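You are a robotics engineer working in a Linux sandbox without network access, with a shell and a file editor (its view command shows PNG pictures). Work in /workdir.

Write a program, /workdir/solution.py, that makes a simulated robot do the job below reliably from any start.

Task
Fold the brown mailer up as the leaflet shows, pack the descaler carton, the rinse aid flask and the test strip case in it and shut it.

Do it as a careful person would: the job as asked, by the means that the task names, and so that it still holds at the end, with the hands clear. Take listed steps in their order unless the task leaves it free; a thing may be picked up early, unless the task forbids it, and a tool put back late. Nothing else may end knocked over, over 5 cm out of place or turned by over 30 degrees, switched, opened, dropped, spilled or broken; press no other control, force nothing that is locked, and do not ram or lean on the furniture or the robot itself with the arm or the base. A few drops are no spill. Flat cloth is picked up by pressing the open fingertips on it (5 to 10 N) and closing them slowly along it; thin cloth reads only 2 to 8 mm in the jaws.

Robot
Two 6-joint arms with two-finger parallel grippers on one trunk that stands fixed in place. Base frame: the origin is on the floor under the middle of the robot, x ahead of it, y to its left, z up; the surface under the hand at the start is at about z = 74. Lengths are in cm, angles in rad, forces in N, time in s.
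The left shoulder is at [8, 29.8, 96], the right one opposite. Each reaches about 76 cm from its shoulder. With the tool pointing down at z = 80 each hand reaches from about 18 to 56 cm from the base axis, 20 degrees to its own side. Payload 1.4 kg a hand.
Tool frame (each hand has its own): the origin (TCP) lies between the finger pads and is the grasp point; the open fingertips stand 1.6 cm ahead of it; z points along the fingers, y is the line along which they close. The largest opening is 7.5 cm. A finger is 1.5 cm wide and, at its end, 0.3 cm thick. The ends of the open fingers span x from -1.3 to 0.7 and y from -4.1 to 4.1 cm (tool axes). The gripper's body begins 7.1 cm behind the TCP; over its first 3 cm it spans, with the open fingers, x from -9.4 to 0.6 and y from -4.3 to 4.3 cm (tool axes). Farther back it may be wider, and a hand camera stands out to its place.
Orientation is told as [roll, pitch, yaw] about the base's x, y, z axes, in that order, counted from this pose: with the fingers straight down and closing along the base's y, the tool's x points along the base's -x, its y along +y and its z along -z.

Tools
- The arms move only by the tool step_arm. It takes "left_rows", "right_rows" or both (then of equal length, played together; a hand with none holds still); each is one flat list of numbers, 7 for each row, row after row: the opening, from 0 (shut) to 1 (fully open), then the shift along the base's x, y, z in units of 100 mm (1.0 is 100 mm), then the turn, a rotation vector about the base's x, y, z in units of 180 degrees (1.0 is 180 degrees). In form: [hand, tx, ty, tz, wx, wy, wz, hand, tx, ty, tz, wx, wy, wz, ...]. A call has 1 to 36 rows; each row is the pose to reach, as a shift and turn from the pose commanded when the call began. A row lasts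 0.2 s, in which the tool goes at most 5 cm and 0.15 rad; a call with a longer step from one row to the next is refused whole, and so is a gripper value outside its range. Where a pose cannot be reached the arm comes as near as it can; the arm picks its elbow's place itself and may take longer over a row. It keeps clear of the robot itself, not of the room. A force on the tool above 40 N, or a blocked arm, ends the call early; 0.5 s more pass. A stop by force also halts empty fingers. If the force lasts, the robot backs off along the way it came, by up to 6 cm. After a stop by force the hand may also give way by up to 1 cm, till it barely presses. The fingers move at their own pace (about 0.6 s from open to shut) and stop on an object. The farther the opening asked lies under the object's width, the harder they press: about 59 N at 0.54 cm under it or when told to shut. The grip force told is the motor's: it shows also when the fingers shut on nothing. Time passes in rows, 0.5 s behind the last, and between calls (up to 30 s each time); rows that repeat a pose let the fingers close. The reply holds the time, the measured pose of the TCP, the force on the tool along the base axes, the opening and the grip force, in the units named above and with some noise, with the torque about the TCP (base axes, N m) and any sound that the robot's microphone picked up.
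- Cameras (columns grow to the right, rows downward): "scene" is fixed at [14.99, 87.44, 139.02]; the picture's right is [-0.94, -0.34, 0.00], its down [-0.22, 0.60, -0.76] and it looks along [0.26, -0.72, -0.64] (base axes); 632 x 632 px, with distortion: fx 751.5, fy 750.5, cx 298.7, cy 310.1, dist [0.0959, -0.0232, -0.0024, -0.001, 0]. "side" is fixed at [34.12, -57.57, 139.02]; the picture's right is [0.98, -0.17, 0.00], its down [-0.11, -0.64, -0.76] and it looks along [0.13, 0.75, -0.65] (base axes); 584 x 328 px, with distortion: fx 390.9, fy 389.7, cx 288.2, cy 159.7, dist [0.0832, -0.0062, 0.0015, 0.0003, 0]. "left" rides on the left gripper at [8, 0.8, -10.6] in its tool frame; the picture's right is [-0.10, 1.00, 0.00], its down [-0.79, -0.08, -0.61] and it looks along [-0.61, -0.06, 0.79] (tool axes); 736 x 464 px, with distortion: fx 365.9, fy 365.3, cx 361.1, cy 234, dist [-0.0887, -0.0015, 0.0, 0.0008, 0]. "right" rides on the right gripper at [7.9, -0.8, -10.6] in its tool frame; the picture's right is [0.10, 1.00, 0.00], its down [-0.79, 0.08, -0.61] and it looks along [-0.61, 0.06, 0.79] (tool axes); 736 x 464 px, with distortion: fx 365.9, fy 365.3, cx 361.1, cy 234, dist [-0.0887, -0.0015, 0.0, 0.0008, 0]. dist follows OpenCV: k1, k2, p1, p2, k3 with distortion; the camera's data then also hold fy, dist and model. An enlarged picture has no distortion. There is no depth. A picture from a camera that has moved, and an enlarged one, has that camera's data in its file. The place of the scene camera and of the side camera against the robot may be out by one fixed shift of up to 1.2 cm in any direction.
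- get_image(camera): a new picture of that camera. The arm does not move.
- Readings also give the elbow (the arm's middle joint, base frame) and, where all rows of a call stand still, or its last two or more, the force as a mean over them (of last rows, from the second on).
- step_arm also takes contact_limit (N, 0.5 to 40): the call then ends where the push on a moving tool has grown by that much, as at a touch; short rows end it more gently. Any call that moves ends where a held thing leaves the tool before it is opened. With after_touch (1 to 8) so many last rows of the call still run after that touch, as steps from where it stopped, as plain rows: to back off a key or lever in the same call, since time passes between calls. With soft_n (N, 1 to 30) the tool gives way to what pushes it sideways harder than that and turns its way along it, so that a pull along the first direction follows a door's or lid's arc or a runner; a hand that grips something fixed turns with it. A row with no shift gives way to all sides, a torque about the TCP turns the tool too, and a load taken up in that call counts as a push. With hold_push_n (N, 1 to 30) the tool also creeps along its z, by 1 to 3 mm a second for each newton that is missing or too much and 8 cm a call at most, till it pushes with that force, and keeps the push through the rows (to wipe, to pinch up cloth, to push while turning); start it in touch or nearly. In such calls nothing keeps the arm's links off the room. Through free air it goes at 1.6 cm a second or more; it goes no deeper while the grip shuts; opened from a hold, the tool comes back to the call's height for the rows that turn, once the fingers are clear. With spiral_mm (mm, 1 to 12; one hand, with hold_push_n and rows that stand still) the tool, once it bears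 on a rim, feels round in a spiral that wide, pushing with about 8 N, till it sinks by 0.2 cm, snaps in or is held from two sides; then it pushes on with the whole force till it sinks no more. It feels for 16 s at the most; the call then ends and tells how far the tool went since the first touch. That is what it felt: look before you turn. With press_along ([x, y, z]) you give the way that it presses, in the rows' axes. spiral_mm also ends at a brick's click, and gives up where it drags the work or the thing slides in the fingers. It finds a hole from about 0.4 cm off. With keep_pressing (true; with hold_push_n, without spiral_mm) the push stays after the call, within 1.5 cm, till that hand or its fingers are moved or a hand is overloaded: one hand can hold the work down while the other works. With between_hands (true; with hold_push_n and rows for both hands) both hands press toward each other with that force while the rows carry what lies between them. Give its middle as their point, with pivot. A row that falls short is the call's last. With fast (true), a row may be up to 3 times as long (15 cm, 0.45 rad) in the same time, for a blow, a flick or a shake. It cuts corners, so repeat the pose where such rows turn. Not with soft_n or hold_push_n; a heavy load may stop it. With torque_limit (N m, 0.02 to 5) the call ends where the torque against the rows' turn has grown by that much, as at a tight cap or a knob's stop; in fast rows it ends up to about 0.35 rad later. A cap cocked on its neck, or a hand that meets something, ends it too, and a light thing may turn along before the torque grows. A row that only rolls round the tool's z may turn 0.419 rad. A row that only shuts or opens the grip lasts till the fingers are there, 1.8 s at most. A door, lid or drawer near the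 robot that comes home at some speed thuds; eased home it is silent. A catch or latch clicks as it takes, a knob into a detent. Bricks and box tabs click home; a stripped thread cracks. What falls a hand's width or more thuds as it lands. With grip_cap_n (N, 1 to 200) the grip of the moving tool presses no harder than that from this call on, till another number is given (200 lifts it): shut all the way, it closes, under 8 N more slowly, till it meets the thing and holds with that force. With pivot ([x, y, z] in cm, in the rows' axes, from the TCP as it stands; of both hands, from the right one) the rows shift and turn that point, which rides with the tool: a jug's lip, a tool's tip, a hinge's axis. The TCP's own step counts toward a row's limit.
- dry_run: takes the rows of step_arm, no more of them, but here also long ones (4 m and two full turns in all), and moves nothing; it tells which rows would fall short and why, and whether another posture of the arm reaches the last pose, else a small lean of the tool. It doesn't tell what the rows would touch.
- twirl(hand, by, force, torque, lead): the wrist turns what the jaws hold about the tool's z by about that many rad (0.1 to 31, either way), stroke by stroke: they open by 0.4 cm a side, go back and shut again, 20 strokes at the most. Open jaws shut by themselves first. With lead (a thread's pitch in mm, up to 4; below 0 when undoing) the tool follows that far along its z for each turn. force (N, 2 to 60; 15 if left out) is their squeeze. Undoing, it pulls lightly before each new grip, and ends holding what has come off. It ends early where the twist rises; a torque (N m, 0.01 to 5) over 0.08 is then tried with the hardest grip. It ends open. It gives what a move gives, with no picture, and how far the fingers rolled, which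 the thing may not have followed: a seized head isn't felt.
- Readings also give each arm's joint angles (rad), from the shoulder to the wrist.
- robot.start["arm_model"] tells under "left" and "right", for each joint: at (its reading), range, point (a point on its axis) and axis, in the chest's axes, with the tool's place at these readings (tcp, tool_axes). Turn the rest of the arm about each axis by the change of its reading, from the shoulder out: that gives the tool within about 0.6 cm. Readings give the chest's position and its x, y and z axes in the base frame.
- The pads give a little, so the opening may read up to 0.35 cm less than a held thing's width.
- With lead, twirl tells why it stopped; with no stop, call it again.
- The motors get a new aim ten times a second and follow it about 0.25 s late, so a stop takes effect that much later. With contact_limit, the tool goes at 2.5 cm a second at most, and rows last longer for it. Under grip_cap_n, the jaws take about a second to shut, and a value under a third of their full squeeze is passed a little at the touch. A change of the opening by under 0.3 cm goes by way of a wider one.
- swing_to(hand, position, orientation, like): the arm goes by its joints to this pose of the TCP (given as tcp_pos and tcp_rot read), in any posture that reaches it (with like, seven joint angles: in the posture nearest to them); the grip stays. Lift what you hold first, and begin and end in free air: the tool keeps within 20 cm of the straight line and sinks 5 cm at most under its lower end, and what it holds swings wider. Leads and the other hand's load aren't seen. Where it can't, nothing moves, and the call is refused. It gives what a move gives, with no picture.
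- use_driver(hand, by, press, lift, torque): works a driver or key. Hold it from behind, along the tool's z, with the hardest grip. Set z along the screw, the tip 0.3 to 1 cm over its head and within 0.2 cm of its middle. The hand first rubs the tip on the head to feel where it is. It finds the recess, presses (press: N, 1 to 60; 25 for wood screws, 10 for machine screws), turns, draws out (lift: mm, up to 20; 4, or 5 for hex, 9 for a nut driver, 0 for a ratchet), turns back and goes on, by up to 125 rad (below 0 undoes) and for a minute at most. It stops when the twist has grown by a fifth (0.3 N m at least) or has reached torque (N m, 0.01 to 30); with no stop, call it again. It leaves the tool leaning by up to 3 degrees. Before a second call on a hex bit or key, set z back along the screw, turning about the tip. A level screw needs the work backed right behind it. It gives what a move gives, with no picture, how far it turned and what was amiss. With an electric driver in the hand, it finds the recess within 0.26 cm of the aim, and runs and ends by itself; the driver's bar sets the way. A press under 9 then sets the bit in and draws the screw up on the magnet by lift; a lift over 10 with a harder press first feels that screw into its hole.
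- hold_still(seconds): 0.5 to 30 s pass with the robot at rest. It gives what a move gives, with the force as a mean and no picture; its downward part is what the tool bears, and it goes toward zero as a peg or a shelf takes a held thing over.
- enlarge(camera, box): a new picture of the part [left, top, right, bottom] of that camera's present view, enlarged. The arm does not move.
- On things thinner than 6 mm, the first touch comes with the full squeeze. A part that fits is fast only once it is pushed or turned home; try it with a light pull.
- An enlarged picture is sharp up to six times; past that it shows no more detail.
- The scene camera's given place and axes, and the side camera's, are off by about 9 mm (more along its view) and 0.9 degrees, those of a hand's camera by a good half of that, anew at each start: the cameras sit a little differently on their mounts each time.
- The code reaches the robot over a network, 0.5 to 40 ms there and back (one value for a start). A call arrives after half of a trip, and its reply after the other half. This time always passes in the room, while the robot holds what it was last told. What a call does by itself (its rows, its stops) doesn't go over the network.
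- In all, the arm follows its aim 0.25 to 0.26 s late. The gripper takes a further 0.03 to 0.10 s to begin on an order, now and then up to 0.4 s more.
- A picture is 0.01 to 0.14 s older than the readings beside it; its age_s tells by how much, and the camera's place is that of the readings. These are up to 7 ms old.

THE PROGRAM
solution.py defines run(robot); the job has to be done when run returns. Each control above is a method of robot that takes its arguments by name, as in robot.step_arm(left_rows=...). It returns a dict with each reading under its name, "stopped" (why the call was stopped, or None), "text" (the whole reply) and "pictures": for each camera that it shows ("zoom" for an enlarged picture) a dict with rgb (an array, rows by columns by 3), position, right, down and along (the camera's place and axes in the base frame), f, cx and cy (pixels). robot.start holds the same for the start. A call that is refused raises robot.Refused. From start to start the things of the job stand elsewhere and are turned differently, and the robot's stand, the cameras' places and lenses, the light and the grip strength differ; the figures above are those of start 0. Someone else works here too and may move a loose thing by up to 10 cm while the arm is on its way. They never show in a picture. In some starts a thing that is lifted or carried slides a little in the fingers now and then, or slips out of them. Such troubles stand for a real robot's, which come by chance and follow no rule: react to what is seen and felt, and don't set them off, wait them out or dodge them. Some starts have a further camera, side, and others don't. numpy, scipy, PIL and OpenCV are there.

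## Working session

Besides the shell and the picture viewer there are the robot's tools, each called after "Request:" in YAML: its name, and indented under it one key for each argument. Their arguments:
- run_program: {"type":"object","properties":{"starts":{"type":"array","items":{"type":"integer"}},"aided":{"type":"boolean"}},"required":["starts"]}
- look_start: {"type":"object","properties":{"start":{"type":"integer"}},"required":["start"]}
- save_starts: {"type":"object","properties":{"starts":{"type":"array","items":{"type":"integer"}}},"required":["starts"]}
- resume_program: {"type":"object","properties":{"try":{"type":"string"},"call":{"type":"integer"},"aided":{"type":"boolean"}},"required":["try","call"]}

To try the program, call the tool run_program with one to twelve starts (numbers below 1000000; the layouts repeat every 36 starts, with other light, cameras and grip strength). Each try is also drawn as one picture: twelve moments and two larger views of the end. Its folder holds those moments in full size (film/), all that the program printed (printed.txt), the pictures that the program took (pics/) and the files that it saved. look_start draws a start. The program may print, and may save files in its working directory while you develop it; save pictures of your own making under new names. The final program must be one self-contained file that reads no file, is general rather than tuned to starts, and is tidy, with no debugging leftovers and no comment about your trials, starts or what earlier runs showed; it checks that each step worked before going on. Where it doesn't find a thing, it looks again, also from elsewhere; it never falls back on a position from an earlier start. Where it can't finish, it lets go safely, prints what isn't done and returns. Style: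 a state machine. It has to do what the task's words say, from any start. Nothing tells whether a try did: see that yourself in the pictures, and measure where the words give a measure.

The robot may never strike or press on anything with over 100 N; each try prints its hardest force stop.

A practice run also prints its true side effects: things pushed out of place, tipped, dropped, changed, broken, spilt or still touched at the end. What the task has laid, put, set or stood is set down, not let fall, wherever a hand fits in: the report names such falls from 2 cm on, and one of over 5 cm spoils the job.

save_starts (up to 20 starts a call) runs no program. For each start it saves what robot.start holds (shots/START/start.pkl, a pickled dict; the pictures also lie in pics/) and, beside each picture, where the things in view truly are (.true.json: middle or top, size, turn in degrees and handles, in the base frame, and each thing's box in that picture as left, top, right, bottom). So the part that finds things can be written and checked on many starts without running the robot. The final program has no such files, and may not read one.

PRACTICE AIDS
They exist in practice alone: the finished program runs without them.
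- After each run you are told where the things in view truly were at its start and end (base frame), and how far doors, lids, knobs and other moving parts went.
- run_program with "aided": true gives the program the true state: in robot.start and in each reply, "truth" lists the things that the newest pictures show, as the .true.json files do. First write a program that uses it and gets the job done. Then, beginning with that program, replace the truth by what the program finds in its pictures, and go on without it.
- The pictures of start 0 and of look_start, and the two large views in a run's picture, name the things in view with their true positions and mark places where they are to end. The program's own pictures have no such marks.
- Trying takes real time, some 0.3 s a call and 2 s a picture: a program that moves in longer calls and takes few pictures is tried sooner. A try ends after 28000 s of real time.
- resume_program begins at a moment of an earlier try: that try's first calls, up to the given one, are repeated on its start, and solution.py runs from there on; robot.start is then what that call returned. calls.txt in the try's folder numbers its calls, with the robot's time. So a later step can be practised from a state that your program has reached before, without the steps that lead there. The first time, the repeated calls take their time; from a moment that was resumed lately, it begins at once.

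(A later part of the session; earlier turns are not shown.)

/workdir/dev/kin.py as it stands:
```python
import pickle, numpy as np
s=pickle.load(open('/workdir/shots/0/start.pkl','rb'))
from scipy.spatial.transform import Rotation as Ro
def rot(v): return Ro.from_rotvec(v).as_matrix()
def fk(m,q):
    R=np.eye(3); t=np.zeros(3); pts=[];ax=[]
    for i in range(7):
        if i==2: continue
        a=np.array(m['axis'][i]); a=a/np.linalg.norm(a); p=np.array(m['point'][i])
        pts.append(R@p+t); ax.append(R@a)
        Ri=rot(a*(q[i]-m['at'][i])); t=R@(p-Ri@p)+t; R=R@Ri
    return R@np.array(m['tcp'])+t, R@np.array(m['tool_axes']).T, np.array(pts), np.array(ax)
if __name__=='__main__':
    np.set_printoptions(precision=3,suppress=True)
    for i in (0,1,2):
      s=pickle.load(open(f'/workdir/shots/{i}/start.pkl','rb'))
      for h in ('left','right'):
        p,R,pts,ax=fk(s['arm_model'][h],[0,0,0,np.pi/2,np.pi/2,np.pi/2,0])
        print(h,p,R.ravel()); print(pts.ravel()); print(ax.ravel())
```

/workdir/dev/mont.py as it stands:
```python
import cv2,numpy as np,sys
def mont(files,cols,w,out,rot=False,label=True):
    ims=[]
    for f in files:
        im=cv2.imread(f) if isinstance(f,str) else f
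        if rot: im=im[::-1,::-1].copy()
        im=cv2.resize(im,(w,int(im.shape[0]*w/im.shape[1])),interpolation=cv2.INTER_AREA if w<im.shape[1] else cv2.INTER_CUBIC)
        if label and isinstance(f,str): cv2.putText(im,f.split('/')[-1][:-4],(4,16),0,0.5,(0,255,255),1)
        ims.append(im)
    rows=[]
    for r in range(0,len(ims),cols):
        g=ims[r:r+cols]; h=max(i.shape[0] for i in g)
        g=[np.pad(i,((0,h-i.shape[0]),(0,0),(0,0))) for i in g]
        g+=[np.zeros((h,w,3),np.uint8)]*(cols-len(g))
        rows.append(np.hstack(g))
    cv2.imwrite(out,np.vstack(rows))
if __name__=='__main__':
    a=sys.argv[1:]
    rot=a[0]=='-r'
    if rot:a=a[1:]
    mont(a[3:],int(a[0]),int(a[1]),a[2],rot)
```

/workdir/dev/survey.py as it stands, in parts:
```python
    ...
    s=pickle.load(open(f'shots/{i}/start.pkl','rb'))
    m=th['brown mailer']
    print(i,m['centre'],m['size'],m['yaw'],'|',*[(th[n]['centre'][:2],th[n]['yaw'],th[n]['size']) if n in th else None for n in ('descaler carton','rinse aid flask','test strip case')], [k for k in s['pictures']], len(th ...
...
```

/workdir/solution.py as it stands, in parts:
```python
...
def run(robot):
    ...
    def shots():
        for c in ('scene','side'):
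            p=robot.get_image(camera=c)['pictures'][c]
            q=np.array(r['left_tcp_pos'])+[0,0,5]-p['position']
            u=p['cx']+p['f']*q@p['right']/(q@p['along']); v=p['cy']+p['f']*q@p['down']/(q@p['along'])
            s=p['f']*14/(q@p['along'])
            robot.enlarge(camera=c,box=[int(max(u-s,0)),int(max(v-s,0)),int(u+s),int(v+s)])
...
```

```bash
cd /workdir; cat > dev/base.py <<'E'
import numpy as np, cv2, pickle, time
from scipy.spatial.transform import Rotation as Ro
np.set_printoptions(precision=2,suppress=True,linewidth=170)
D=np.pi/180
A=lambda *v: np.array(v,float)
def rot(v): return Ro.from_rotvec(np.asarray(v,float)).as_matrix()
def rvec(R): return Ro.from_matrix(R).as_rotvec()
def Rx(a): return rot([a*D,0,0])
def Ry(a): return rot([0,a*D,0])
def Rz(a): return rot([0,0,a*D])
def unit(v): v=np.asarray(v,float); return v/np.linalg.norm(v)
DOWN=np.diag([-1.,1,-1])
def from_rpy(r): return Ro.from_euler('xyz',r).as_matrix()@DOWN
def to_rpy(R): return Ro.from_matrix(R@DOWN).as_euler('xyz')
def aim(z,tail):
    z=unit(z); x=-np.asarray(tail,float); x=unit(x-z*(x@z)); return np.c_[x,np.cross(z,x),z]
HANDS=('left','right')
class Rig:
    def __init__(s,robot):
        s.robot=robot; s.r=robot.start; s.log=[]
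        if 'left_tcp_pos' not in s.r: s.r=robot.hold_still(seconds=0.5)
        s.cmd={h:s.pose(h) for h in HANDS}; s.grip={h:min(1,s.r[h+'_gripper_width']/7.5) for h in HANDS}
    def pose(s,h): return A(*s.r[h+'_tcp_pos']),from_rpy(s.r[h+'_tcp_rot'])
    def force(s,h): return A(*s.r[h+'_force'])
    def q(s,h): return A(*s.r[h+'_joint angles'])
    def play(s,step=2.5,turn=0.12,hold=0,kw={},**paths):
        """paths: hand -> list of (p,R,grip), same length; played together"""
        hs=list(paths); seq={h:[] for h in hs}; last={h:(*s.cmd[h],s.grip[h]) for h in hs}
        for k in range(len(paths[hs[0]])):
            n=1; tg={}
            for h in hs:
                p,R,g=paths[h][k]; p0,R0,g0=last[h]
                tg[h]=(p0 if p is None else np.asarray(p,float),R0 if R is None else R,g0 if g is None else g)
                n=max(n,int(np.ceil(np.linalg.norm(tg[h][0]-p0)/step-1e-6)),int(np.ceil(np.linalg.norm(rvec(tg[h][1]@R0.T))/turn-1e-6)))
            for h in hs:
                p,R,g=tg[h]; p0,R0,g0=last[h]; w=rvec(R@R0.T)
                for i in range(1,n+1): seq[h].append((p0+(p-p0)*i/n,rot(w*i/n)@R0,g0+(g-g0)*i/n))
                last[h]=tg[h]
        for h in hs: seq[h]+=[seq[h][-1]]*hold
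        N=len(seq[hs[0]])
        for a in range(0,N,36):
            args={}
            for h in hs:
                p0,R0=s.cmd[h]
                args[h+'_rows']=[float(x) for p,R,g in seq[h][a:a+36] for x in (min(1,max(0,g)),*((p-p0)/10),*(rvec(R@R0.T)/np.pi))]
            s.r=s.robot.step_arm(**args,**kw)
            for h in hs:
                p,R,g=seq[h][a:a+36][-1]; s.cmd[h]=(p,R); s.grip[h]=g
            s.log.append((s.r['t'],{h:(s.cmd[h],s.pose(h),s.q(h),s.force(h)) for h in HANDS}))
            extra=[l for l in s.r['text'].split('\n') if not l.startswith(('t:','left_','right_','chest','left joints','right joints'))]
            if extra: print('  !!',s.r['t'],' | '.join(extra))
            if s.r['stopped']:
                for h in hs: s.cmd[h]=s.pose(h)
                return False
        return True
    def go(s,h,p=None,R=None,g=None,**k): return s.play(**{h:[(p,R,g)]},**k)
    def err(s,h,p,R):
        pm,Rm=s.pose(h); return p-pm,rvec(R@Rm.T)
    def settle(s,h,p,R,tol=0.12,n=4,gain=0.8):
        for i in range(n):
            e,w=s.err(h,p,R)
            if np.linalg.norm(e)<tol and np.linalg.norm(w)<0.03: break
            s.go(h,s.cmd[h][0]+gain*e,rot(gain*w)@s.cmd[h][1])
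        return s.err(h,p,R)
    def show(s,h,tag=''):
        p,R=s.pose(h); print(tag,'t%.1f'%s.r['t'],h[0],'p',p,'cmd-p',s.cmd[h][0]-p,'w',rvec(s.cmd[h][1]@R.T)/D,'F',s.force(h),'g',s.r[h+'_gripper_width'])
    def pic(s,c):
        r=s.robot.get_image(camera=c); s.truth=r.get('truth'); return r['pictures'][c]
    def zoom(s,c,P,rad):
        k=s.robot.start['pictures'].get(c) or s.pic(c)
        q=np.asarray(P)-k['position']; z=q@k['along']
        u=k['cx']+k['f']*q@k['right']/z; v=k['cy']+k['f']*q@k['down']/z; d=k['f']*rad/z
        H,W=k['rgb'].shape[:2]
        r=s.robot.enlarge(camera=c,box=[int(max(u-d,0)),int(max(v-d,0)),int(min(u+d,W)),int(min(v+d,H))]); s.truth=r.get('truth')
        return r['pictures']['zoom']
def things(r):
    t=r['truth'] if isinstance(r,dict) and 'truth' in r else r
    if isinstance(t,dict): t=t['things']
    return {x['name'].replace('brown mailer ','').replace('brown ',''):x for x in t}
def angles(r):
    T=things(r); m=T.get('mailer')
    ab=lambda n:''.join(w[0] for w in n.split()).upper()
    return (('%s y%s t%s '%(m['centre'],m['yaw'],m['tilt'])) if m else '')+' '.join('%s=%.0f'%(ab(n),T[n]['now']) for n in sorted(T) if 'now' in T[n])
E
cat > dev/e1.py <<'E'
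def run(robot):
    G=Rig(robot); sc=robot.start['pictures']['scene']
    G.go('right',A(28,-35,98),DOWN)
    P=A(36,12,90); v=unit(P+A(0,0,3)-sc['position'])
    z=unit(np.cross(v,np.cross(A(0,0,-1),v)))
    R=aim(z,np.cross(v,z)); 
    if R[0,0]>0: R=aim(z,-np.cross(v,z))
    G.go('left',P,R,0); G.settle('left',P,R); G.show('left'); G.zoom('scene',P-4*R[:,2]-3*R[:,0],9); print(G.pose('left'))
    G.go('left',g=1,hold=4); G.zoom('scene',P-4*R[:,2]-3*R[:,0],9)
    for sgn in (1,-1):
        R2=R@Rz(90*sgn)
        G.go('left',P,R2,1); G.settle('left',P,R2); G.show('left'); G.zoom('scene',P-4*R2[:,2],9); print(G.pose('left'))
        G.go('left',g=0,hold=4); G.zoom('scene',P-4*R2[:,2],9)
    # views of the blank
    for P,R in ((A(36,7,96),Ry(35)),(A(46,7,96),Ry(25)),(A(34,16,88),Ry(35)),(A(50,12,88),Ry(25))):
        R=R@DOWN; G.go('left',P,R,1); G.show('left','view'); G.pic('left')
    # stiffness
    for tilt in (0,-30):
        R=Ry(tilt)@DOWN
        G.go('left',A(36,7,80),R,0); G.show('left','above')
        for z in (77.5,76.5,76,75.5,75,74.5,74,73):
            G.go('left',A(36,7,z),hold=2); G.show('left','z%.1f'%z)
        G.pic('left')
        for dx in (0.5,1,2,3):
            G.go('left',A(36,7+dx,73),hold=2); G.show('left','dy%.1f'%dx); print(angles(G.r))
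        G.go('left',A(36,9,82)); G.show('left','up')
    for d in ((1,0,0),(.2,0,0),(.2,0,0),(-.2,0,0),(-.4,0,0),(-.4,0,0),(-.4,0,0),(0,1,0),(0,-.3,0),(0,-.3,0),(0,-.3,0),(0,-.3,0),(0,-.3,0),(0,0,-.3),(0,0,-.3),(0,0,-.3),(0,0,-.3)):
        G.go('left',G.cmd['left'][0]+d); G.show('left',str(d))
    pickle.dump(G.log,open('log.pkl','wb'))
E
cat dev/base.py dev/e1.py > solution.py
```

```text
(no output)
```

Request:
run_program:
  starts: [7]
  aided: true

```text
start 7: the program ran to its end; ended at 77 s after 80 calls; force stops 3, the hardest at 40 N; side effects: none; picture: runs/005_start7/film.png
truly, at the start (base frame, cm): brown mailer middle [36.3, 6.9, 74.1], turned -83.0 degrees; descaler carton middle [30.7, -24.2, 74.9], turned -39.0 degrees; brown mailer inside top [36.7, 7.0, 74.3], turned -83.0 degrees; rinse aid flask middle [34.3, 41.3, 75.0], turned -22.0 degrees; test strip case middle [52.2, -18.2, 74.8], turned 65.0 degrees; brown mailer right front ear middle [29.1, -6.0, 74.1], turned to -0.0 degrees (shut 90.0, open 0.0); brown mailer right wall top middle [38.4, -10.0, 74.1], turned to 0.0 degrees (shut 90.0, open 0.0); brown mailer right outer wall middle [37.9, -6.3, 74.1], turned to -0.0 degrees (shut 90.0, open 0.0); brown mailer right inner wall middle [38.9, -13.7, 74.1], turned to 0.0 degrees (shut 90.0, open 0.0); brown mailer left front ear middle [26.2, 17.6, 74.1], turned to -0.0 degrees (shut 90.0, open 0.0); brown mailer left outer wall middle [34.6, 20.1, 74.1], turned to -0.0 degrees (shut 90.0, open 0.0); brown mailer front wall middle [27.5, 5.8, 74.1], turned to 0.0 degrees (shut 90.0, open 0.0); brown mailer left wall top middle [34.1, 23.9, 74.1], turned to 0.0 degrees (shut 90.0, open 0.0); brown mailer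 right back ear middle [46.4, -3.8, 74.1], turned to 0.0 degrees (shut 90.0, open 0.0); brown mailer left inner wall middle [33.7, 27.6, 74.1], turned to 0.0 degrees (shut 90.0, open 0.0); brown mailer left back ear middle [43.4, 19.8, 74.1], turned to 0.0 degrees (shut 90.0, open 0.0)
truly, at the end (base frame, cm): brown mailer middle [37.2, 6.4, 74.1], turned -82.0 degrees; descaler carton middle [30.7, -24.2, 74.9], turned -39.0 degrees; brown mailer inside top [37.6, 6.5, 74.3], turned -82.0 degrees; rinse aid flask middle [34.3, 41.3, 75.0], turned -22.0 degrees; test strip case middle [52.2, -18.2, 74.8], turned 65.0 degrees; brown mailer front wall middle [28.4, 5.2, 74.2], turned to 0.1 degrees (shut 90.0, open 0.0); brown mailer left outer wall middle [35.3, 19.6, 74.2], turned to 0.0 degrees (shut 90.0, open 0.0); brown mailer back wall middle [45.9, 7.7, 74.2], turned to 0.0 degrees (shut 90.0, open 0.0); brown mailer left front ear middle [26.9, 17.0, 74.2], turned to 0.2 degrees (shut 90.0, open 0.0); brown mailer left back ear middle [44.1, 19.4, 74.2], turned to 0.0 degrees (shut 90.0, open 0.0); brown mailer left wall top middle [34.8, 23.3, 74.2], turned to -0.0 degrees (shut 90.0, open 0.0); brown mailer right outer wall middle [39.0, -6.8, 74.2], turned to 0.0 degrees (shut 90.0, open 0.0); brown mailer right front ear middle [30.2, -6.6, 74.2], turned to 0.2 degrees (shut 90.0, open 0.0); brown mailer left inner wall middle [34.2, 27.0, 74.2], turned to -0.0 degrees (shut 90.0, open 0.0); brown mailer right back ear middle [47.4, -4.1, 74.2], turned to 0.0 degrees (shut 90.0, open 0.0); brown mailer lid middle [54.5, 8.9, 74.2], turned to -0.0 degrees (shut 90.0, open 0.0)
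truly, parts that move: brown mailer right front ear turns from 90 (shut) to 0 (open) degrees: -0 at the start, -0 to 0.2 on the way, 0.2 at the end; brown mailer right wall top turns from 90 (shut) to 0 (open) degrees: 0 at the start, 0 to 0 on the way, -0 at the end; brown mailer right outer wall turns from 90 (shut) to 0 (open) degrees: -0 at the start, -0 to 0.1 on the way, 0 at the end; brown mailer right inner wall turns from 90 (shut) to 0 (open) degrees: 0 at the start, 0 to 0 on the way, 0 at the end; brown mailer left front ear turns from 90 (shut) to 0 (open) degrees: -0 at the start, -0 to 0.2 on the way, 0.2 at the end; brown mailer left outer wall turns from 90 (shut) to 0 (open) degrees: -0 at the start, -0 to 0.1 on the way, 0 at the end; brown mailer front wall turns from 90 (shut) to 0 (open) degrees: 0 at the start, 0 to 0.1 on the way, 0.1 at the end; brown mailer left wall top turns from 90 (shut) to 0 (open) degrees: 0 at the start, 0 to 0 on the way, -0 at the end
 [-1.17 -0.49 -0.9 ] F [-2.3  0.8 -0.4] g 0.03
  !! 66.9 stops so far: 3, the hardest at 40 N
(0.2, 0, 0) t66.9 l p [36.73  9.36 81.94] cmd-p [ 0.67 -0.36  0.06] w [-1.17 -0.38 -0.9 ] F [-2.4  1.1  1. ] g 0.03
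  !! 67.7 stops so far: 3, the hardest at 40 N
(-0.2, 0, 0) t67.7 l p [36.85  9.24 82.04] cmd-p [ 0.35 -0.24 -0.04] w [-0.98 -0.21 -0.88] F [-2.1  1.3  0.9] g 0.03
  !! 68.4 stops so far: 3, the hardest at 40 N
(-0.4, 0, 0) t68.4 l p [36.77  9.13 82.06] cmd-p [ 0.03 -0.13 -0.06] w [-0.98 -0.21 -0.71] F [0.1 0.  0.5] g 0.03
  !! 69.1 stops so far: 3, the hardest at 40 N
(-0.4, 0, 0) t69.1 l p [36.71  9.06 82.08] cmd-p [-0.31 -0.06 -0.08] w [-0.98 -0.21 -0.59] F [ 2.  -0.5  0. ] g 0.03
  !! 69.9 stops so far: 3, the hardest at 40 N
(-0.4, 0, 0) t69.9 l p [36.25  9.3  81.72] cmd-p [-0.25 -0.3   0.28] w [-1.41 -0.77 -0.49] F [ 1.8 -0.4 -0.4] g 0.03
  !! 70.6 stops so far: 3, the hardest at 40 N
(0, 1, 0) t70.6 l p [35.54 10.21 81.31] cmd-p [ 0.46 -0.21  0.69] w [-2.1  -1.67 -0.94] F [ 1.5 -2.1 -1.4] g 0.03
  !! 71.3 stops so far: 3, the hardest at 40 N
(0, -0.3, 0) t71.3 l p [35.55 10.19 81.36] cmd-p [ 0.45 -0.49  0.64] w [-2.   -1.67 -0.93] F [ 1.5 -1.2 -0.8] g 0.03
  !! 72.1 stops so far: 3, the hardest at 40 N
(0, -0.3, 0) t72.1 l p [35.51 10.07 81.35] cmd-p [ 0.49 -0.67  0.65] w [-2.01 -1.67 -0.7 ] F [-0.1  0.1 -0.4] g 0.03
  !! 72.8 stops so far: 3, the hardest at 40 N
(0, -0.3, 0) t72.8 l p [35.45  9.96 81.35] cmd-p [ 0.55 -0.86  0.65] w [-1.96 -1.67 -0.44] F [-1.3  0.6 -1. ] g 0.03
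  !! 73.5 stops so far: 3, the hardest at 40 N
(0, -0.3, 0) t73.5 l p [35.57  9.53 81.55] cmd-p [ 0.43 -0.73  0.45] w [-1.52 -1.28 -0.38] F [-0.6  0.4 -0.2] g 0.03
  !! 74.3 stops so far: 3, the hardest at 40 N
(0, -0.3, 0) t74.3 l p [35.69  9.04 81.81] cmd-p [ 0.31 -0.54  0.19] w [-1.04 -0.89 -0.34] F [-1.1  2.4  0.2] g 0.03
  !! 75.0 stops so far: 3, the hardest at 40 N
(0, 0, -0.3) t75.0 l p [35.67  8.97 81.77] cmd-p [ 0.33 -0.47 -0.07] w [-0.9  -0.9  -0.35] F [-1.1  2.   1.2] g 0.03
  !! 75.8 stops so far: 3, the hardest at 40 N
(0, 0, -0.3) t75.8 l p [35.51  9.09 81.35] cmd-p [ 0.49 -0.59  0.05] w [-1.34 -1.46 -0.3 ] F [-0.5  1.   1.1] g 0.03
  !! 76.5 stops so far: 3, the hardest at 40 N
(0, 0, -0.3) t76.5 l p [35.56  9.08 81.22] cmd-p [ 0.44 -0.58 -0.12] w [-1.34 -1.46 -0.3 ] F [-0.3  1.3  0.9] g 0.03
  !! 77.2 stops so far: 3, the hardest at 40 N
(0, 0, -0.3) t77.2 l p [35.64  8.97 81.01] cmd-p [ 0.36 -0.47 -0.21] w [-1.29 -1.29 -0.38] F [-0.5  0.8  1.3] g 0.03
```

```bash
cd /workdir; R=$(ls -d runs/* | tail -1); echo $R; head -c 4500 $R/printed.txt; ls $R/pics/*.png
```

```text
runs/005_start7
  !! 4.1 left hand out of reach, approached as far as the arm can: row 5 (row 5: joint 4 at its end (1 is at the shoulder); short by 1.2 cm and 0.105 rad)
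  !! 5.5 left hand out of reach, approached as far as the arm can: row 1 (row 1: joint 4 at its end (1 is at the shoulder); short by 0.9 cm and 0.087 rad)
  !! 6.2 left hand out of reach, approached as far as the arm can: row 1 (row 1: joint 4 at its end (1 is at the shoulder); short by 1.0 cm and 0.07 rad)
  !! 7.0 left hand out of reach, approached as far as the arm can: row 1 (row 1: joint 4 at its end (1 is at the shoulder); short by 0.9 cm and 0.07 rad)
  !! 7.8 left hand out of reach, approached as far as the arm can: row 1 (row 1: joint 4 at its end (1 is at the shoulder); short by 0.9 cm and 0.07 rad)
 t7.8 l p [33.53 13.13 92.62] cmd-p [ 10.62  -4.56 -12.12] w [74.14  8.54 19.71] F [-2.8  2.4  0. ] g 0.01
(array([33.53, 13.13, 92.62]), array([[-0.99, -0.11, -0.06],
       [-0.12,  0.91,  0.4 ],
       [ 0.01,  0.41, -0.91]]))
  !! 10.7 left hand out of reach, approached as far as the arm can: row 2 (row 2: joint 4 at its end (1 is at the shoulder); short by 0.8 cm and 0.122 rad)
  !! 11.4 left hand out of reach, approached as far as the arm can: row 1 (row 1: joint 4 at its end (1 is at the shoulder); short by 0.2 cm and 0.052 rad)
  !! 12.2 left hand out of reach, approached as far as the arm can: row 1 (row 1: joint 4 at its end (1 is at the shoulder); short by 0.3 cm and 0.052 rad)
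  !! 12.9 left hand out of reach, approached as far as the arm can: row 1 (row 1: joint 4 at its end (1 is at the shoulder); short by 0.3 cm and 0.052 rad)
  !! 13.8 left hand out of reach, approached as far as the arm can: row 1 (row 1: joint 4 at its end (1 is at the shoulder); short by 0.3 cm and 0.052 rad)
 t13.8 l p [33.13 13.75 91.89] cmd-p [11.69 -6.01 -9.71] w [ -1.81 -19.58  29.69] F [-2.6  2.4  0.2] g 7.5
(array([33.13, 13.75, 91.89]), array([[-0.98,  0.16, -0.12],
       [ 0.11,  0.92,  0.38],
       [ 0.17,  0.36, -0.92]]))
  !! 17.4 left hand out of reach, approached as far as the arm can: row 2 (row 2: joint 4 at its end (1 is at the shoulder); short by 1.1 cm and 0.122 rad)
  !! 19.2 left hand out of reach, approached as far as the arm can: row 6 (row 6: joint 4 at its end (1 is at the shoulder); short by 0.3 cm and 0.122 rad)
  !! 20.1 left hand out of reach, approached as far as the arm can: row 2 (row 2: joint 4 at its end (1 is at the shoulder); short by 0.3 cm and 0.052 rad)
  !! 21.0 left hand out of reach, approached as far as the arm can: row 2 (row 2: joint 4 at its end (1 is at the shoulder); short by 0.4 cm and 0.122 rad)
  !! 21.8 left hand out of reach, approached as far as the arm can: row 1 (row 1: joint 4 at its end (1 is at the shoulder); short by 0.3 cm and 0.052 rad)
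 t21.8 l p [34.06 13.22 90.2 ] cmd-p [10.13 -5.62 -2.58] w [-14.6   32.23 -49.91] F [ 3.  -1.8  0.5] g 7.49
(array([34.06, 13.22, 90.2 ]), array([[-0.7 , -0.72, -0.06],
       [-0.64,  0.57,  0.52],
       [-0.34,  0.4 , -0.85]]))
  !! 25.0 left hand out of reach, approached as far as the arm can: row 1 (row 1: joint 4 at its end (1 is at the shoulder); short by 2.1 cm and 0.105 rad)
view t25.0 l p [33.96 13.27 90.31] cmd-p [ 2.04 -6.27  5.69] w [-44.21  41.7  -35.53] F [ 3.6 -1.4  0.7] g 1.51
view t26.4 l p [43.18 12.86 91.39] cmd-p [ 2.82 -5.86  4.61] w [-35.92  41.88 -44.33] F [-2.9  2.7 -0.2] g 7.5
view t28.4 l p [31.23 22.53 82.82] cmd-p [ 2.77 -6.53  5.18] w [-46.15  41.39 -34.85] F [ 2.5 -2.1 -2. ] g 7.5
view t30.4 l p [47.76 17.44 83.41] cmd-p [ 2.24 -5.44  4.59] w [-34.94  42.93 -44.62] F [-2.9  0.6  0.1] g 7.5
above t32.3 l p [34.2  14.07 75.79] cmd-p [ 1.8  -7.07  4.21] w [-17.93  43.39 -52.4 ] F [ 0.7 -0.7  4.3] g 0.03
z77.5 t33.5 l p [36.08 13.26 75.55] cmd-p [-0.08 -6.26  1.95] w [-13.63  49.14 -55.45] F [-0.2  1.8 12.8] g 0.03
z76.5 t34.6 l p [36.99 13.27 75.44] cmd-p [-0.99 -6.27  1.06] w [-12.79  52.43 -55.86] F [-0.4  1.  15.3] g 0.03
z76.0 t35.8 l p [37.53 13.11 75.39] cmd-p [-1.53 -6.11  0.61] w [-12.07  54.1  -56.24] F [-0.6  2.2 17.9] g 0.03
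z75.5 t36.9 l p [38.07 12.91 75.36] cmd-p [-2.07 -5.91  0.14] w [-11.39  55.4  -56.64] F [ 0.5  1.9 19.3] g 0.03
z75.0 t38.0 l p [38.18 12.9  75.31] cmd-p [-2.18 -5.9  -0.31] w [-11.4   55.52 -56.74] F [-3.2  1.2 23.5] g 0.03
z74.5 t39.2 l p [38.2  12.84 75.25] cmd-p [-2.2  -5.84 -0.75] w [-11.44  55.73 -56.52] F [-2.4  1.3 26.9] g 0.03
z74.0 t40.3 l p [38.14 12.92 74.97] cmd-p [-2.14 -5.92 -0.97] w [-12.06  55.7  -55.89runs/005_start7/pics/000_left.png
runs/005_start7/pics/000_right.png
runs/005_start7/pics/000_scene.png
runs/005_start7/pics/000_side.png
runs/005_start7/pics/008_zoom.png
runs/005_start7/pics/010_zoom.png
runs/005_start7/pics/017_zoom.png
runs/005_start7/pics/020_zoom.png
runs/005_start7/pics/027_zoom.png
runs/005_start7/pics/029_zoom.png
runs/005_start7/pics/031_left.png
runs/005_start7/pics/034_left.png
runs/005_start7/pics/036_left.png
runs/005_start7/pics/038_left.png
runs/005_start7/pics/050_left.png
runs/005_start7/pics/068_left.png
```

```bash
cd /workdir; python3 - <<'E'
s=open('dev/base.py').read()
s=s.replace("class Rig:",'''SIDE={'left':1,'right':-1}
LO=A(-2.58,-1.53,0.04,-1.535,0.04,-2.058); HI=A(3.01,2.05,3.05,1.535,3.10,2.058)
FORE=np.hypot(24.5,6.0); FORE_A=np.arctan2(6.0,24.5)
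def ik(h,p,R):
    """six joint angles (mirror-free signs as read) or None"""
    sg=SIDE[h]; W=p-4.4*R[:,0]-16.63*R[:,2]-A(6,30*sg,96)
    a=np.arctan2(W[1],W[0]); u=A(np.cos(a),np.sin(a),0); n=A(-u[1],u[0],0)
    z=R[:,2]; b=np.arcsin(np.clip(z@n,-1,1)); ph=np.arctan2(-(z@u),-z[2])
    r=np.hypot(W[0],W[1])-2+7.4*np.sin(ph); e=W[2]+7.4*np.cos(ph); d=np.hypot(r,e)
    c=(d*d+26.4**2-FORE**2)/(2*d*26.4)
    if abs(c)>1: return None
    q2=np.arctan2(r,e)-np.arccos(c)
    q3=np.arctan2(r-26.4*np.sin(q2),e-26.4*np.cos(q2))+FORE_A-q2
    R5=rot(A(0,0,a))@rot(A(0,ph,0))@rot(A(b,0,0))@DOWN; M=R5.T@R
    g=np.arctan2(M[1,0],M[0,0])
    return A(-sg*a,q2,q3,ph+np.pi-q2-q3,np.pi/2+sg*b,-sg*g)
def fk(h,q):
    sg=SIDE[h]; a=-sg*q[0]; ph=q[1]+q[2]+q[3]-np.pi; Y=rot(A(0,0,a))
    f=q[1]+q[2]-FORE_A
    W=A(2+26.4*np.sin(q[1])+FORE*np.sin(f)-7.4*np.sin(ph),0,26.4*np.cos(q[1])+FORE*np.cos(f)-7.4*np.cos(ph))
    R=Y@rot(A(0,ph,0))@rot(A(sg*(q[4]-np.pi/2),0,0))@DOWN@rot(A(0,0,-sg*q[5]))
    return A(6,30*sg,96)+Y@W+4.4*R[:,0]+16.63*R[:,2],R
def margin(h,p,R):
    q=ik(h,p,R)
    return -9 if q is None else min((q-LO).min(),(HI-q).min(),q[2]-FORE_A-0.2)
class Rig:''')
s=s.replace("def q(s,h): return A(*s.r[h+'_joint angles'])","def q(s,h): return np.delete(A(*s.r[h+'_joint angles']),2)")
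s=s.replace("        for h in hs: seq[h]+=","""        for h in hs:
            for p,R,g in seq[h]:
                if margin(h,p,R)<0: raise RuntimeError('out of reach %s %s %s'%(h,p,ik(h,p,R)))
        for h in hs: seq[h]+=""")
s=s.replace("'right joints'))]","'right joints','stops so far'))]")
open('dev/base.py','w').write(s)
E
cat > dev/t.py <<'E'
from base import *
for i in range(3):
    s=pickle.load(open(f'/workdir/shots/{i}/start.pkl','rb'))
    for h in HANDS:
        m=s['arm_model'][h]; q=np.delete(m['at'],2); p,R=fk(h,q)
        print(p-m['tcp']-A(0,0,96),rvec(R@np.array(m['tool_axes']))/D,(ik(h,p,R)-q)/D)
import kin
q=A(.3,.5,1.4,.7,1.0,1.1)
for h in HANDS:
    p,R,_,_=kin.fk(s['arm_model'][h],np.insert(q,2,0)); p2,R2=fk(h,q); print(p+A(0,0,96)-p2,rvec(R@R2.T)/D,ik(h,p2,R2)-q)
print(pickle.load(open('/workdir/shots/7/start.pkl','rb'))['pictures']['scene']['position'])
E
cd dev; python3 t.py; cd ..
cat > dev/e1.py <<'E'
def run(robot):
    T0=time.time()
    G=Rig(robot); sc=robot.start['pictures']['scene']
    G.go('left',A(24,48,98),DOWN)
    P=A(38,5,88); v=unit(P+A(0,0,3)-sc['position'])
    z=unit(np.cross(v,np.cross(A(0,0,-1),v)))
    R=aim(z,np.cross(v,z)); 
    if R[0,0]>0: R=aim(z,-np.cross(v,z))
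    h='right'
    G.go(h,P,R,0); G.settle(h,P,R); G.show(h); G.zoom('scene',P-4*R[:,2]-3*R[:,0],9); print(G.pose(h))
    G.go(h,g=1,hold=4); G.zoom('scene',P-4*R[:,2]-3*R[:,0],9)
    for sgn in (1,-1):
        R2=R@Rz(90*sgn)
        if margin(h,P,R2)<0.1: continue
        G.go(h,P,R2,1); G.settle(h,P,R2); G.show(h); G.zoom('scene',P-4*R2[:,2],9); print(G.pose(h))
        G.go(h,g=0,hold=4); G.zoom('scene',P-4*R2[:,2],9)
    print('real',time.time()-T0)
    for P,R in ((A(36,7,90),Rz(45)@Ry(10)),(A(42,7,92),Rz(20)@Ry(0)),(A(36,-8,84),Rz(0)@Ry(25)),(A(46,-3,84),Rz(0)@Ry(10))):
        R=R@DOWN
        if margin(h,P,R)<0.02: print('skip',P); continue
        G.go(h,P,R,1); G.show(h,'view'); G.pic(h)
    print('real',time.time()-T0)
    for tilt in (0,-30):
        R=Rz(40)@Ry(tilt)@DOWN
        G.go(h,A(36,5,80),R,0); G.show(h,'above')
        for z in (77,76.5,76,75.5,75,74.5,74):
            G.go(h,A(36,5,z),hold=2); G.show(h,'z%.1f'%z)
        for dx in (0.5,1,2,3):
            G.go(h,A(36,5+dx,75),hold=2); G.show(h,'dy%.1f'%dx); print(angles(G.r)[:30])
        G.go(h,A(36,7,82)); G.show(h,'up')
    print('real',time.time()-T0)
    pickle.dump(G.log,open('log.pkl','wb'))
E
cat dev/base.py dev/e1.py > solution.py
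```

```text
[-0.01 -0.   -0.  ] [-0.    0.01 -0.01] [ 0. -0.  0.  0.  0.  0.]
[-0.  0.  0.] [-0.   -0.    0.01] [ 0. -0.  0.  0.  0. -0.]
[-0. -0.  0.] [-0.    0.    0.01] [-0. -0.  0.  0.  0. -0.]
[0. 0. 0.] [0.   0.   0.01] [ 0.  0.  0. -0.  0.  0.]
[-0. -0.  0.] [-0.    0.01  0.  ] [-0.  0. -0.  0.  0. -0.]
[-0.01  0.   -0.  ] [-0.    0.   -0.01] [ 0. -0.  0. -0.  0.  0.]
[-0.   -0.   -0.01] [-0. -0.  0.] [ 0. -0.  0. -0.  0.  0.]
[ 0. -0.  0.] [ 0.   -0.01  0.01] [ 0. -0.  0. -0.  0.  0.]
[ 23.35  73.02 146.95]
```

Request:
run_program:
  starts: [7]
  aided: true

```text
start 7: the program ran to its end; ended at 52 s after 42 calls; force stops 0; side effects: none; picture: runs/006_start7/film.png
truly, at the start (base frame, cm): brown mailer middle [36.3, 6.9, 74.1], turned -83.0 degrees; descaler carton middle [30.7, -24.2, 74.9], turned -39.0 degrees; brown mailer inside top [36.7, 7.0, 74.3], turned -83.0 degrees; rinse aid flask middle [34.3, 41.3, 75.0], turned -22.0 degrees; test strip case middle [52.2, -18.2, 74.8], turned 65.0 degrees; brown mailer right front ear middle [29.1, -6.0, 74.1], turned to -0.0 degrees (shut 90.0, open 0.0); brown mailer right wall top middle [38.4, -10.0, 74.1], turned to 0.0 degrees (shut 90.0, open 0.0); brown mailer right outer wall middle [37.9, -6.3, 74.1], turned to -0.0 degrees (shut 90.0, open 0.0); brown mailer right inner wall middle [38.9, -13.7, 74.1], turned to 0.0 degrees (shut 90.0, open 0.0); brown mailer left front ear middle [26.2, 17.6, 74.1], turned to -0.0 degrees (shut 90.0, open 0.0); brown mailer left outer wall middle [34.6, 20.1, 74.1], turned to -0.0 degrees (shut 90.0, open 0.0); brown mailer front wall middle [27.5, 5.8, 74.1], turned to 0.0 degrees (shut 90.0, open 0.0); brown mailer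 left wall top middle [34.1, 23.9, 74.1], turned to 0.0 degrees (shut 90.0, open 0.0); brown mailer right back ear middle [46.4, -3.8, 74.1], turned to 0.0 degrees (shut 90.0, open 0.0); brown mailer left inner wall middle [33.7, 27.6, 74.1], turned to 0.0 degrees (shut 90.0, open 0.0); brown mailer left back ear middle [43.4, 19.8, 74.1], turned to 0.0 degrees (shut 90.0, open 0.0)
truly, at the end (base frame, cm): brown mailer middle [36.4, 7.3, 74.1], turned -83.0 degrees; descaler carton middle [30.7, -24.2, 74.9], turned -39.0 degrees; brown mailer inside top [36.8, 7.3, 74.3], turned -83.0 degrees; rinse aid flask middle [34.3, 41.3, 75.0], turned -22.0 degrees; test strip case middle [52.2, -18.2, 74.8], turned 65.0 degrees; brown mailer front wall middle [27.6, 6.2, 74.2], turned to 0.0 degrees (shut 90.0, open 0.0); brown mailer back wall middle [45.2, 8.3, 74.1], turned to -0.0 degrees (shut 90.0, open 0.0); brown mailer left outer wall middle [34.8, 20.5, 74.2], turned to 0.0 degrees (shut 90.0, open 0.0); brown mailer left front ear middle [26.3, 18.0, 74.2], turned to 0.0 degrees (shut 90.0, open 0.0); brown mailer right outer wall middle [38.0, -5.9, 74.2], turned to 0.0 degrees (shut 90.0, open 0.0); brown mailer left back ear middle [43.6, 20.1, 74.2], turned to 0.0 degrees (shut 90.0, open 0.0); brown mailer right front ear middle [29.2, -5.6, 74.2], turned to 0.0 degrees (shut 90.0, open 0.0); brown mailer right back ear middle [46.5, -3.5, 74.2], turned to 0.0 degrees (shut 90.0, open 0.0); brown mailer left wall top middle [34.3, 24.2, 74.2], turned to -0.0 degrees (shut 90.0, open 0.0); brown mailer right wall top middle [38.4, -9.7, 74.2], turned to -0.0 degrees (shut 90.0, open 0.0); brown mailer lid middle [53.8, 9.4, 74.2], turned to 0.0 degrees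 (shut 90.0, open 0.0)
truly, parts that move: brown mailer right front ear turns from 90 (shut) to 0 (open) degrees: -0 at the start, -0 to -0 on the way, 0 at the end; brown mailer right wall top turns from 90 (shut) to 0 (open) degrees: 0 at the start, 0 to 0 on the way, -0 at the end; brown mailer right outer wall turns from 90 (shut) to 0 (open) degrees: -0 at the start, -0 to -0 on the way, 0 at the end; brown mailer right inner wall turns from 90 (shut) to 0 (open) degrees: 0 at the start, 0 to 0 on the way, -0 at the end; brown mailer left front ear turns from 90 (shut) to 0 (open) degrees: -0 at the start, -0 to -0 on the way, 0 at the end; brown mailer left outer wall turns from 90 (shut) to 0 (open) degrees: -0 at the start, -0 to -0 on the way, 0 at the end; brown mailer front wall turns from 90 (shut) to 0 (open) degrees: 0 at the start, 0 to 0 on the way, 0 at the end; brown mailer left wall top turns from 90 (shut) to 0 (open) degrees: 0 at the start, 0 to 0 on the way, -0 at the end
.36] w [-1.62  0.51  0.4 ] F [0.5 0.7 0.4] g 0.01
z74.5 t30.1 r p [36.11  5.63 75.94] cmd-p [-0.11 -0.63 -1.44] w [-1.39  0.41  0.4 ] F [1.  1.  2.5] g 0.01
z74.0 t31.2 r p [36.12  5.63 75.91] cmd-p [-0.12 -0.63 -1.91] w [-1.39  0.41  0.4 ] F [0.9 0.3 4.3] g 0.01
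dy0.5 t32.4 r p [36.    5.7  75.95] cmd-p [ 0.   -0.2  -0.95] w [-1.17  0.15  0.29] F [-3.7 -4.1  1.8] g 0.01
[36.3, 6.9, 74.1] y-83.0 t0 BW
dy1.0 t33.5 r p [36.11  6.02 75.95] cmd-p [-0.11 -0.02 -0.95] w [-0.97  0.09  0.18] F [-5.  -5.9  1.8] g 0.01
[36.3, 7.0, 74.1] y-83.0 t0 BW
dy2.0 t34.6 r p [36.43  7.12 75.96] cmd-p [-0.43 -0.12 -0.96] w [-1.29  0.64 -0.17] F [-4.  -6.   1.6] g 0.01
[36.4, 7.1, 74.1] y-83.0 t0 BW
dy3.0 t35.8 r p [36.53  8.05 75.97] cmd-p [-0.53 -0.05 -0.97] w [-1.28  0.72 -0.17] F [-3.4 -6.3  1.3] g 0.01
[36.4, 7.3, 74.1] y-83.0 t0 BW
up t36.9 r p [35.93  6.94 80.3 ] cmd-p [0.07 0.06 1.7 ] w [ 0.5  -0.78  0.01] F [-0.8 -0.5 -1.3] g 0.01
above t38.4 r p [34.9   3.78 78.61] cmd-p [1.1  1.22 1.39] w [ 3.34 -4.27  0.56] F [ 2.4  2.3 -0.6] g 0.01
z77.0 t39.8 r p [36.27  5.35 77.99] cmd-p [-0.27 -0.35 -0.99] w [-1.18 -0.05  0.26] F [-0.5 -0.2  1.8] g 0.01
z76.5 t40.9 r p [36.32  5.38 77.58] cmd-p [-0.32 -0.38 -1.08] w [-1.29  0.08  0.26] F [-0.2  0.2  2.1] g 0.01
z76.0 t42.0 r p [36.34  5.43 77.11] cmd-p [-0.34 -0.43 -1.11] w [-1.29  0.08  0.26] F [ 0.6 -0.3  1.8] g 0.01
z75.5 t43.2 r p [36.37  5.46 76.67] cmd-p [-0.37 -0.46 -1.17] w [-1.29  0.08  0.26] F [-0.8 -0.6  1.8] g 0.01
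z75.0 t44.3 r p [36.38  5.5  76.09] cmd-p [-0.38 -0.5  -1.09] w [-1.29  0.08  0.26] F [1.2 0.6 0.1] g 0.01
z74.5 t45.5 r p [36.35  5.46 75.63] cmd-p [-0.35 -0.46 -1.13] w [-1.29  0.08  0.14] F [-0.3  0.8  2.1] g 0.01
z74.0 t46.6 r p [36.38  5.52 75.43] cmd-p [-0.38 -0.52 -1.43] w [-1.39  0.21  0.14] F [ 0.2 -1.6  3.4] g 0.01
dy0.5 t47.7 r p [36.35  5.58 75.49] cmd-p [-0.35 -0.08 -0.49] w [-1.13  0.66  0.26] F [-0.7 -2.   1.1] g 0.01
[36.4, 7.3, 74.1] y-83.0 t0 BW
dy1.0 t48.9 r p [36.17  6.05 75.57] cmd-p [-0.17 -0.05 -0.57] w [-0.98  0.63 -0.2 ] F [-2.2 -3.   1.2] g 0.01
[36.4, 7.3, 74.1] y-83.0 t0 BW
dy2.0 t50.0 r p [36.09  7.14 75.64] cmd-p [-0.09 -0.14 -0.64] w [-0.98  0.47 -0.66] F [-1.6 -3.2  1. ] g 0.01
[36.4, 7.3, 74.1] y-83.0 t0 BW
dy3.0 t51.1 r p [36.01  8.02 75.66] cmd-p [-0.01 -0.02 -0.66] w [-0.98  0.47 -0.66] F [-1.6 -2.4  0.9] g 0.01
[36.4, 7.3, 74.1] y-83.0 t0 BW
up t52.3 r p [35.86  7.28 80.86] cmd-p [ 0.14 -0.28  1.14] w [-0.32 -0.01 -0.37] F [-0.1 -0.9 -0.1] g 0.01
real 73.52596616744995
```

```bash
cd /workdir; R=$(ls -d runs/* | tail -1); echo $R; head -c 2500 $R/printed.txt; ls $R/pics/*.png $R; python3 dev/mont.py 3 632 view/a.png $R/pics/*zoom.png;  python3 dev/mont.py 2 736 view/b.png $(ls $R/pics/*right.png | tail -n +2)
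```

```text
runs/006_start7
 t8.7 r p [38.2   5.33 88.12] cmd-p [-0.29 -0.01 -0.56] w [-0.72  1.09  0.33] F [-2.2 -1.6 -0.6] g 0.0
(array([38.2 ,  5.33, 88.12]), array([[-0.98, -0.17, -0.13],
       [-0.22,  0.75,  0.62],
       [-0.01,  0.64, -0.77]]))
 t14.9 r p [38.07  5.   88.01] cmd-p [0.1  0.1  0.76] w [ 0.55 -2.08  0.48] F [ 3.7  2.  -0.1] g 7.49
(array([38.07,  5.  , 88.01]), array([[ 0.17, -0.98, -0.13],
       [-0.76, -0.22,  0.61],
       [-0.63, -0.  , -0.78]]))
real 24.61033868789673
skip [36.  7. 90.]
skip [42.  7. 92.]
view t21.1 r p [36.11 -7.8  84.38] cmd-p [-0.11 -0.2  -0.38] w [-1.96  1.23 -1.76] F [-5.3 -2.1 -0.4] g 7.51
skip [46. -3. 84.]
real 29.79674220085144
above t23.1 r p [35.22  4.92 80.9 ] cmd-p [ 0.78  0.08 -0.9 ] w [-0.19 -1.49  1.68] F [-4.2 -3.7 -0.2] g 0.01
z77.0 t24.4 r p [36.03  5.58 78.29] cmd-p [-0.03 -0.58 -1.29] w [-1.39  0.41  0.51] F [0.  0.7 1. ] g 0.01
z76.5 t25.5 r p [36.04  5.61 77.83] cmd-p [-0.04 -0.61 -1.33] w [-1.51  0.38  0.51] F [0.3 0.1 0.7] g 0.01
z76.0 t26.7 r p [36.09  5.64 77.26] cmd-p [-0.09 -0.64 -1.26] w [-1.46  0.5   0.4 ] F [-0.6 -0.2  0.5] g 0.01
z75.5 t27.8 r p [36.09  5.63 76.92] cmd-p [-0.09 -0.63 -1.42] w [-1.46  0.5   0.4 ] F [-1.1 -0.6  1.6] g 0.01
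z75.0 t28.9 r p [36.13  5.63 76.36] cmd-p [-0.13 -0.63 -1.36] w [-1.62  0.51  0.4 ] F [0.5 0.7 0.4] g 0.01
z74.5 t30.1 r p [36.11  5.63 75.94] cmd-p [-0.11 -0.63 -1.44] w [-1.39  0.41  0.4 ] F [1.  1.  2.5] g 0.01
z74.0 t31.2 r p [36.12  5.63 75.91] cmd-p [-0.12 -0.63 -1.91] w [-1.39  0.41  0.4 ] F [0.9 0.3 4.3] g 0.01
dy0.5 t32.4 r p [36.    5.7  75.95] cmd-p [ 0.   -0.2  -0.95] w [-1.17  0.15  0.29] F [-3.7 -4.1  1.8] g 0.01
[36.3, 6.9, 74.1] y-83.0 t0 BW
dy1.0 t33.5 r p [36.11  6.02 75.95] cmd-p [-0.11 -0.02 -0.95] w [-0.97  0.09  0.18] F [-5.  -5.9  1.8] g 0.01
[36.3, 7.0, 74.1] y-83.0 t0 BW
dy2.0 t34.6 r p [36.43  7.12 75.96] cmd-p [-0.43 -0.12 -0.96] w [-1.29  0.64 -0.17] F [-4.  -6.   1.6] g 0.01
[36.4, 7.1, 74.1] y-83.0 t0 BW
dy3.0 t35.8 r p [36.53  8.05 75.97] cmd-p [-0.53 -0.05 -0.97] w [-1.28  0.72 -0.17] F [-3.4 -6.3  1.3] g 0.01
[36.4, 7.3, 74.1] y-83.0 t0 BW
up t36.9 r p [35.93  6.94 80.3 ] cmd-p [0.07 0.06 1.7 ] w [ 0.5  -0.78  0.01] F [-0.8 -0.5 -1.3] g 0.01
above t38.4 r p [34.9   3.78 78.61] cmd-p [1.1  1.22 1.39] w [ 3.34 -4.27  0.56] F [ 2.4  2.3 -0.6] g 0.01
z77.0 t39.8 r p [36.27  5.35 77.99] cmd-p [-0.27 -0.35 -0.99] w [-1.18 -0.05  0.26] F [-0.5 -0.2  1.8] g 0.01
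z76.5 t40.9 r p [36.32  5.38 77.58] cmd-p [-0.32 -0.38 -1.08] w [-1.29  0.08  0.26] F [runs/006_start7/pics/000_left.png
runs/006_start7/pics/000_right.png
runs/006_start7/pics/000_scene.png
runs/006_start7/pics/000_side.png
runs/006_start7/pics/008_zoom.png
runs/006_start7/pics/011_zoom.png
runs/006_start7/pics/014_zoom.png
runs/006_start7/pics/017_zoom.png
runs/006_start7/pics/019_right.png

runs/006_start7:
calls.txt
film
film.png
log.pkl
pics
printed.txt
solution.py
```

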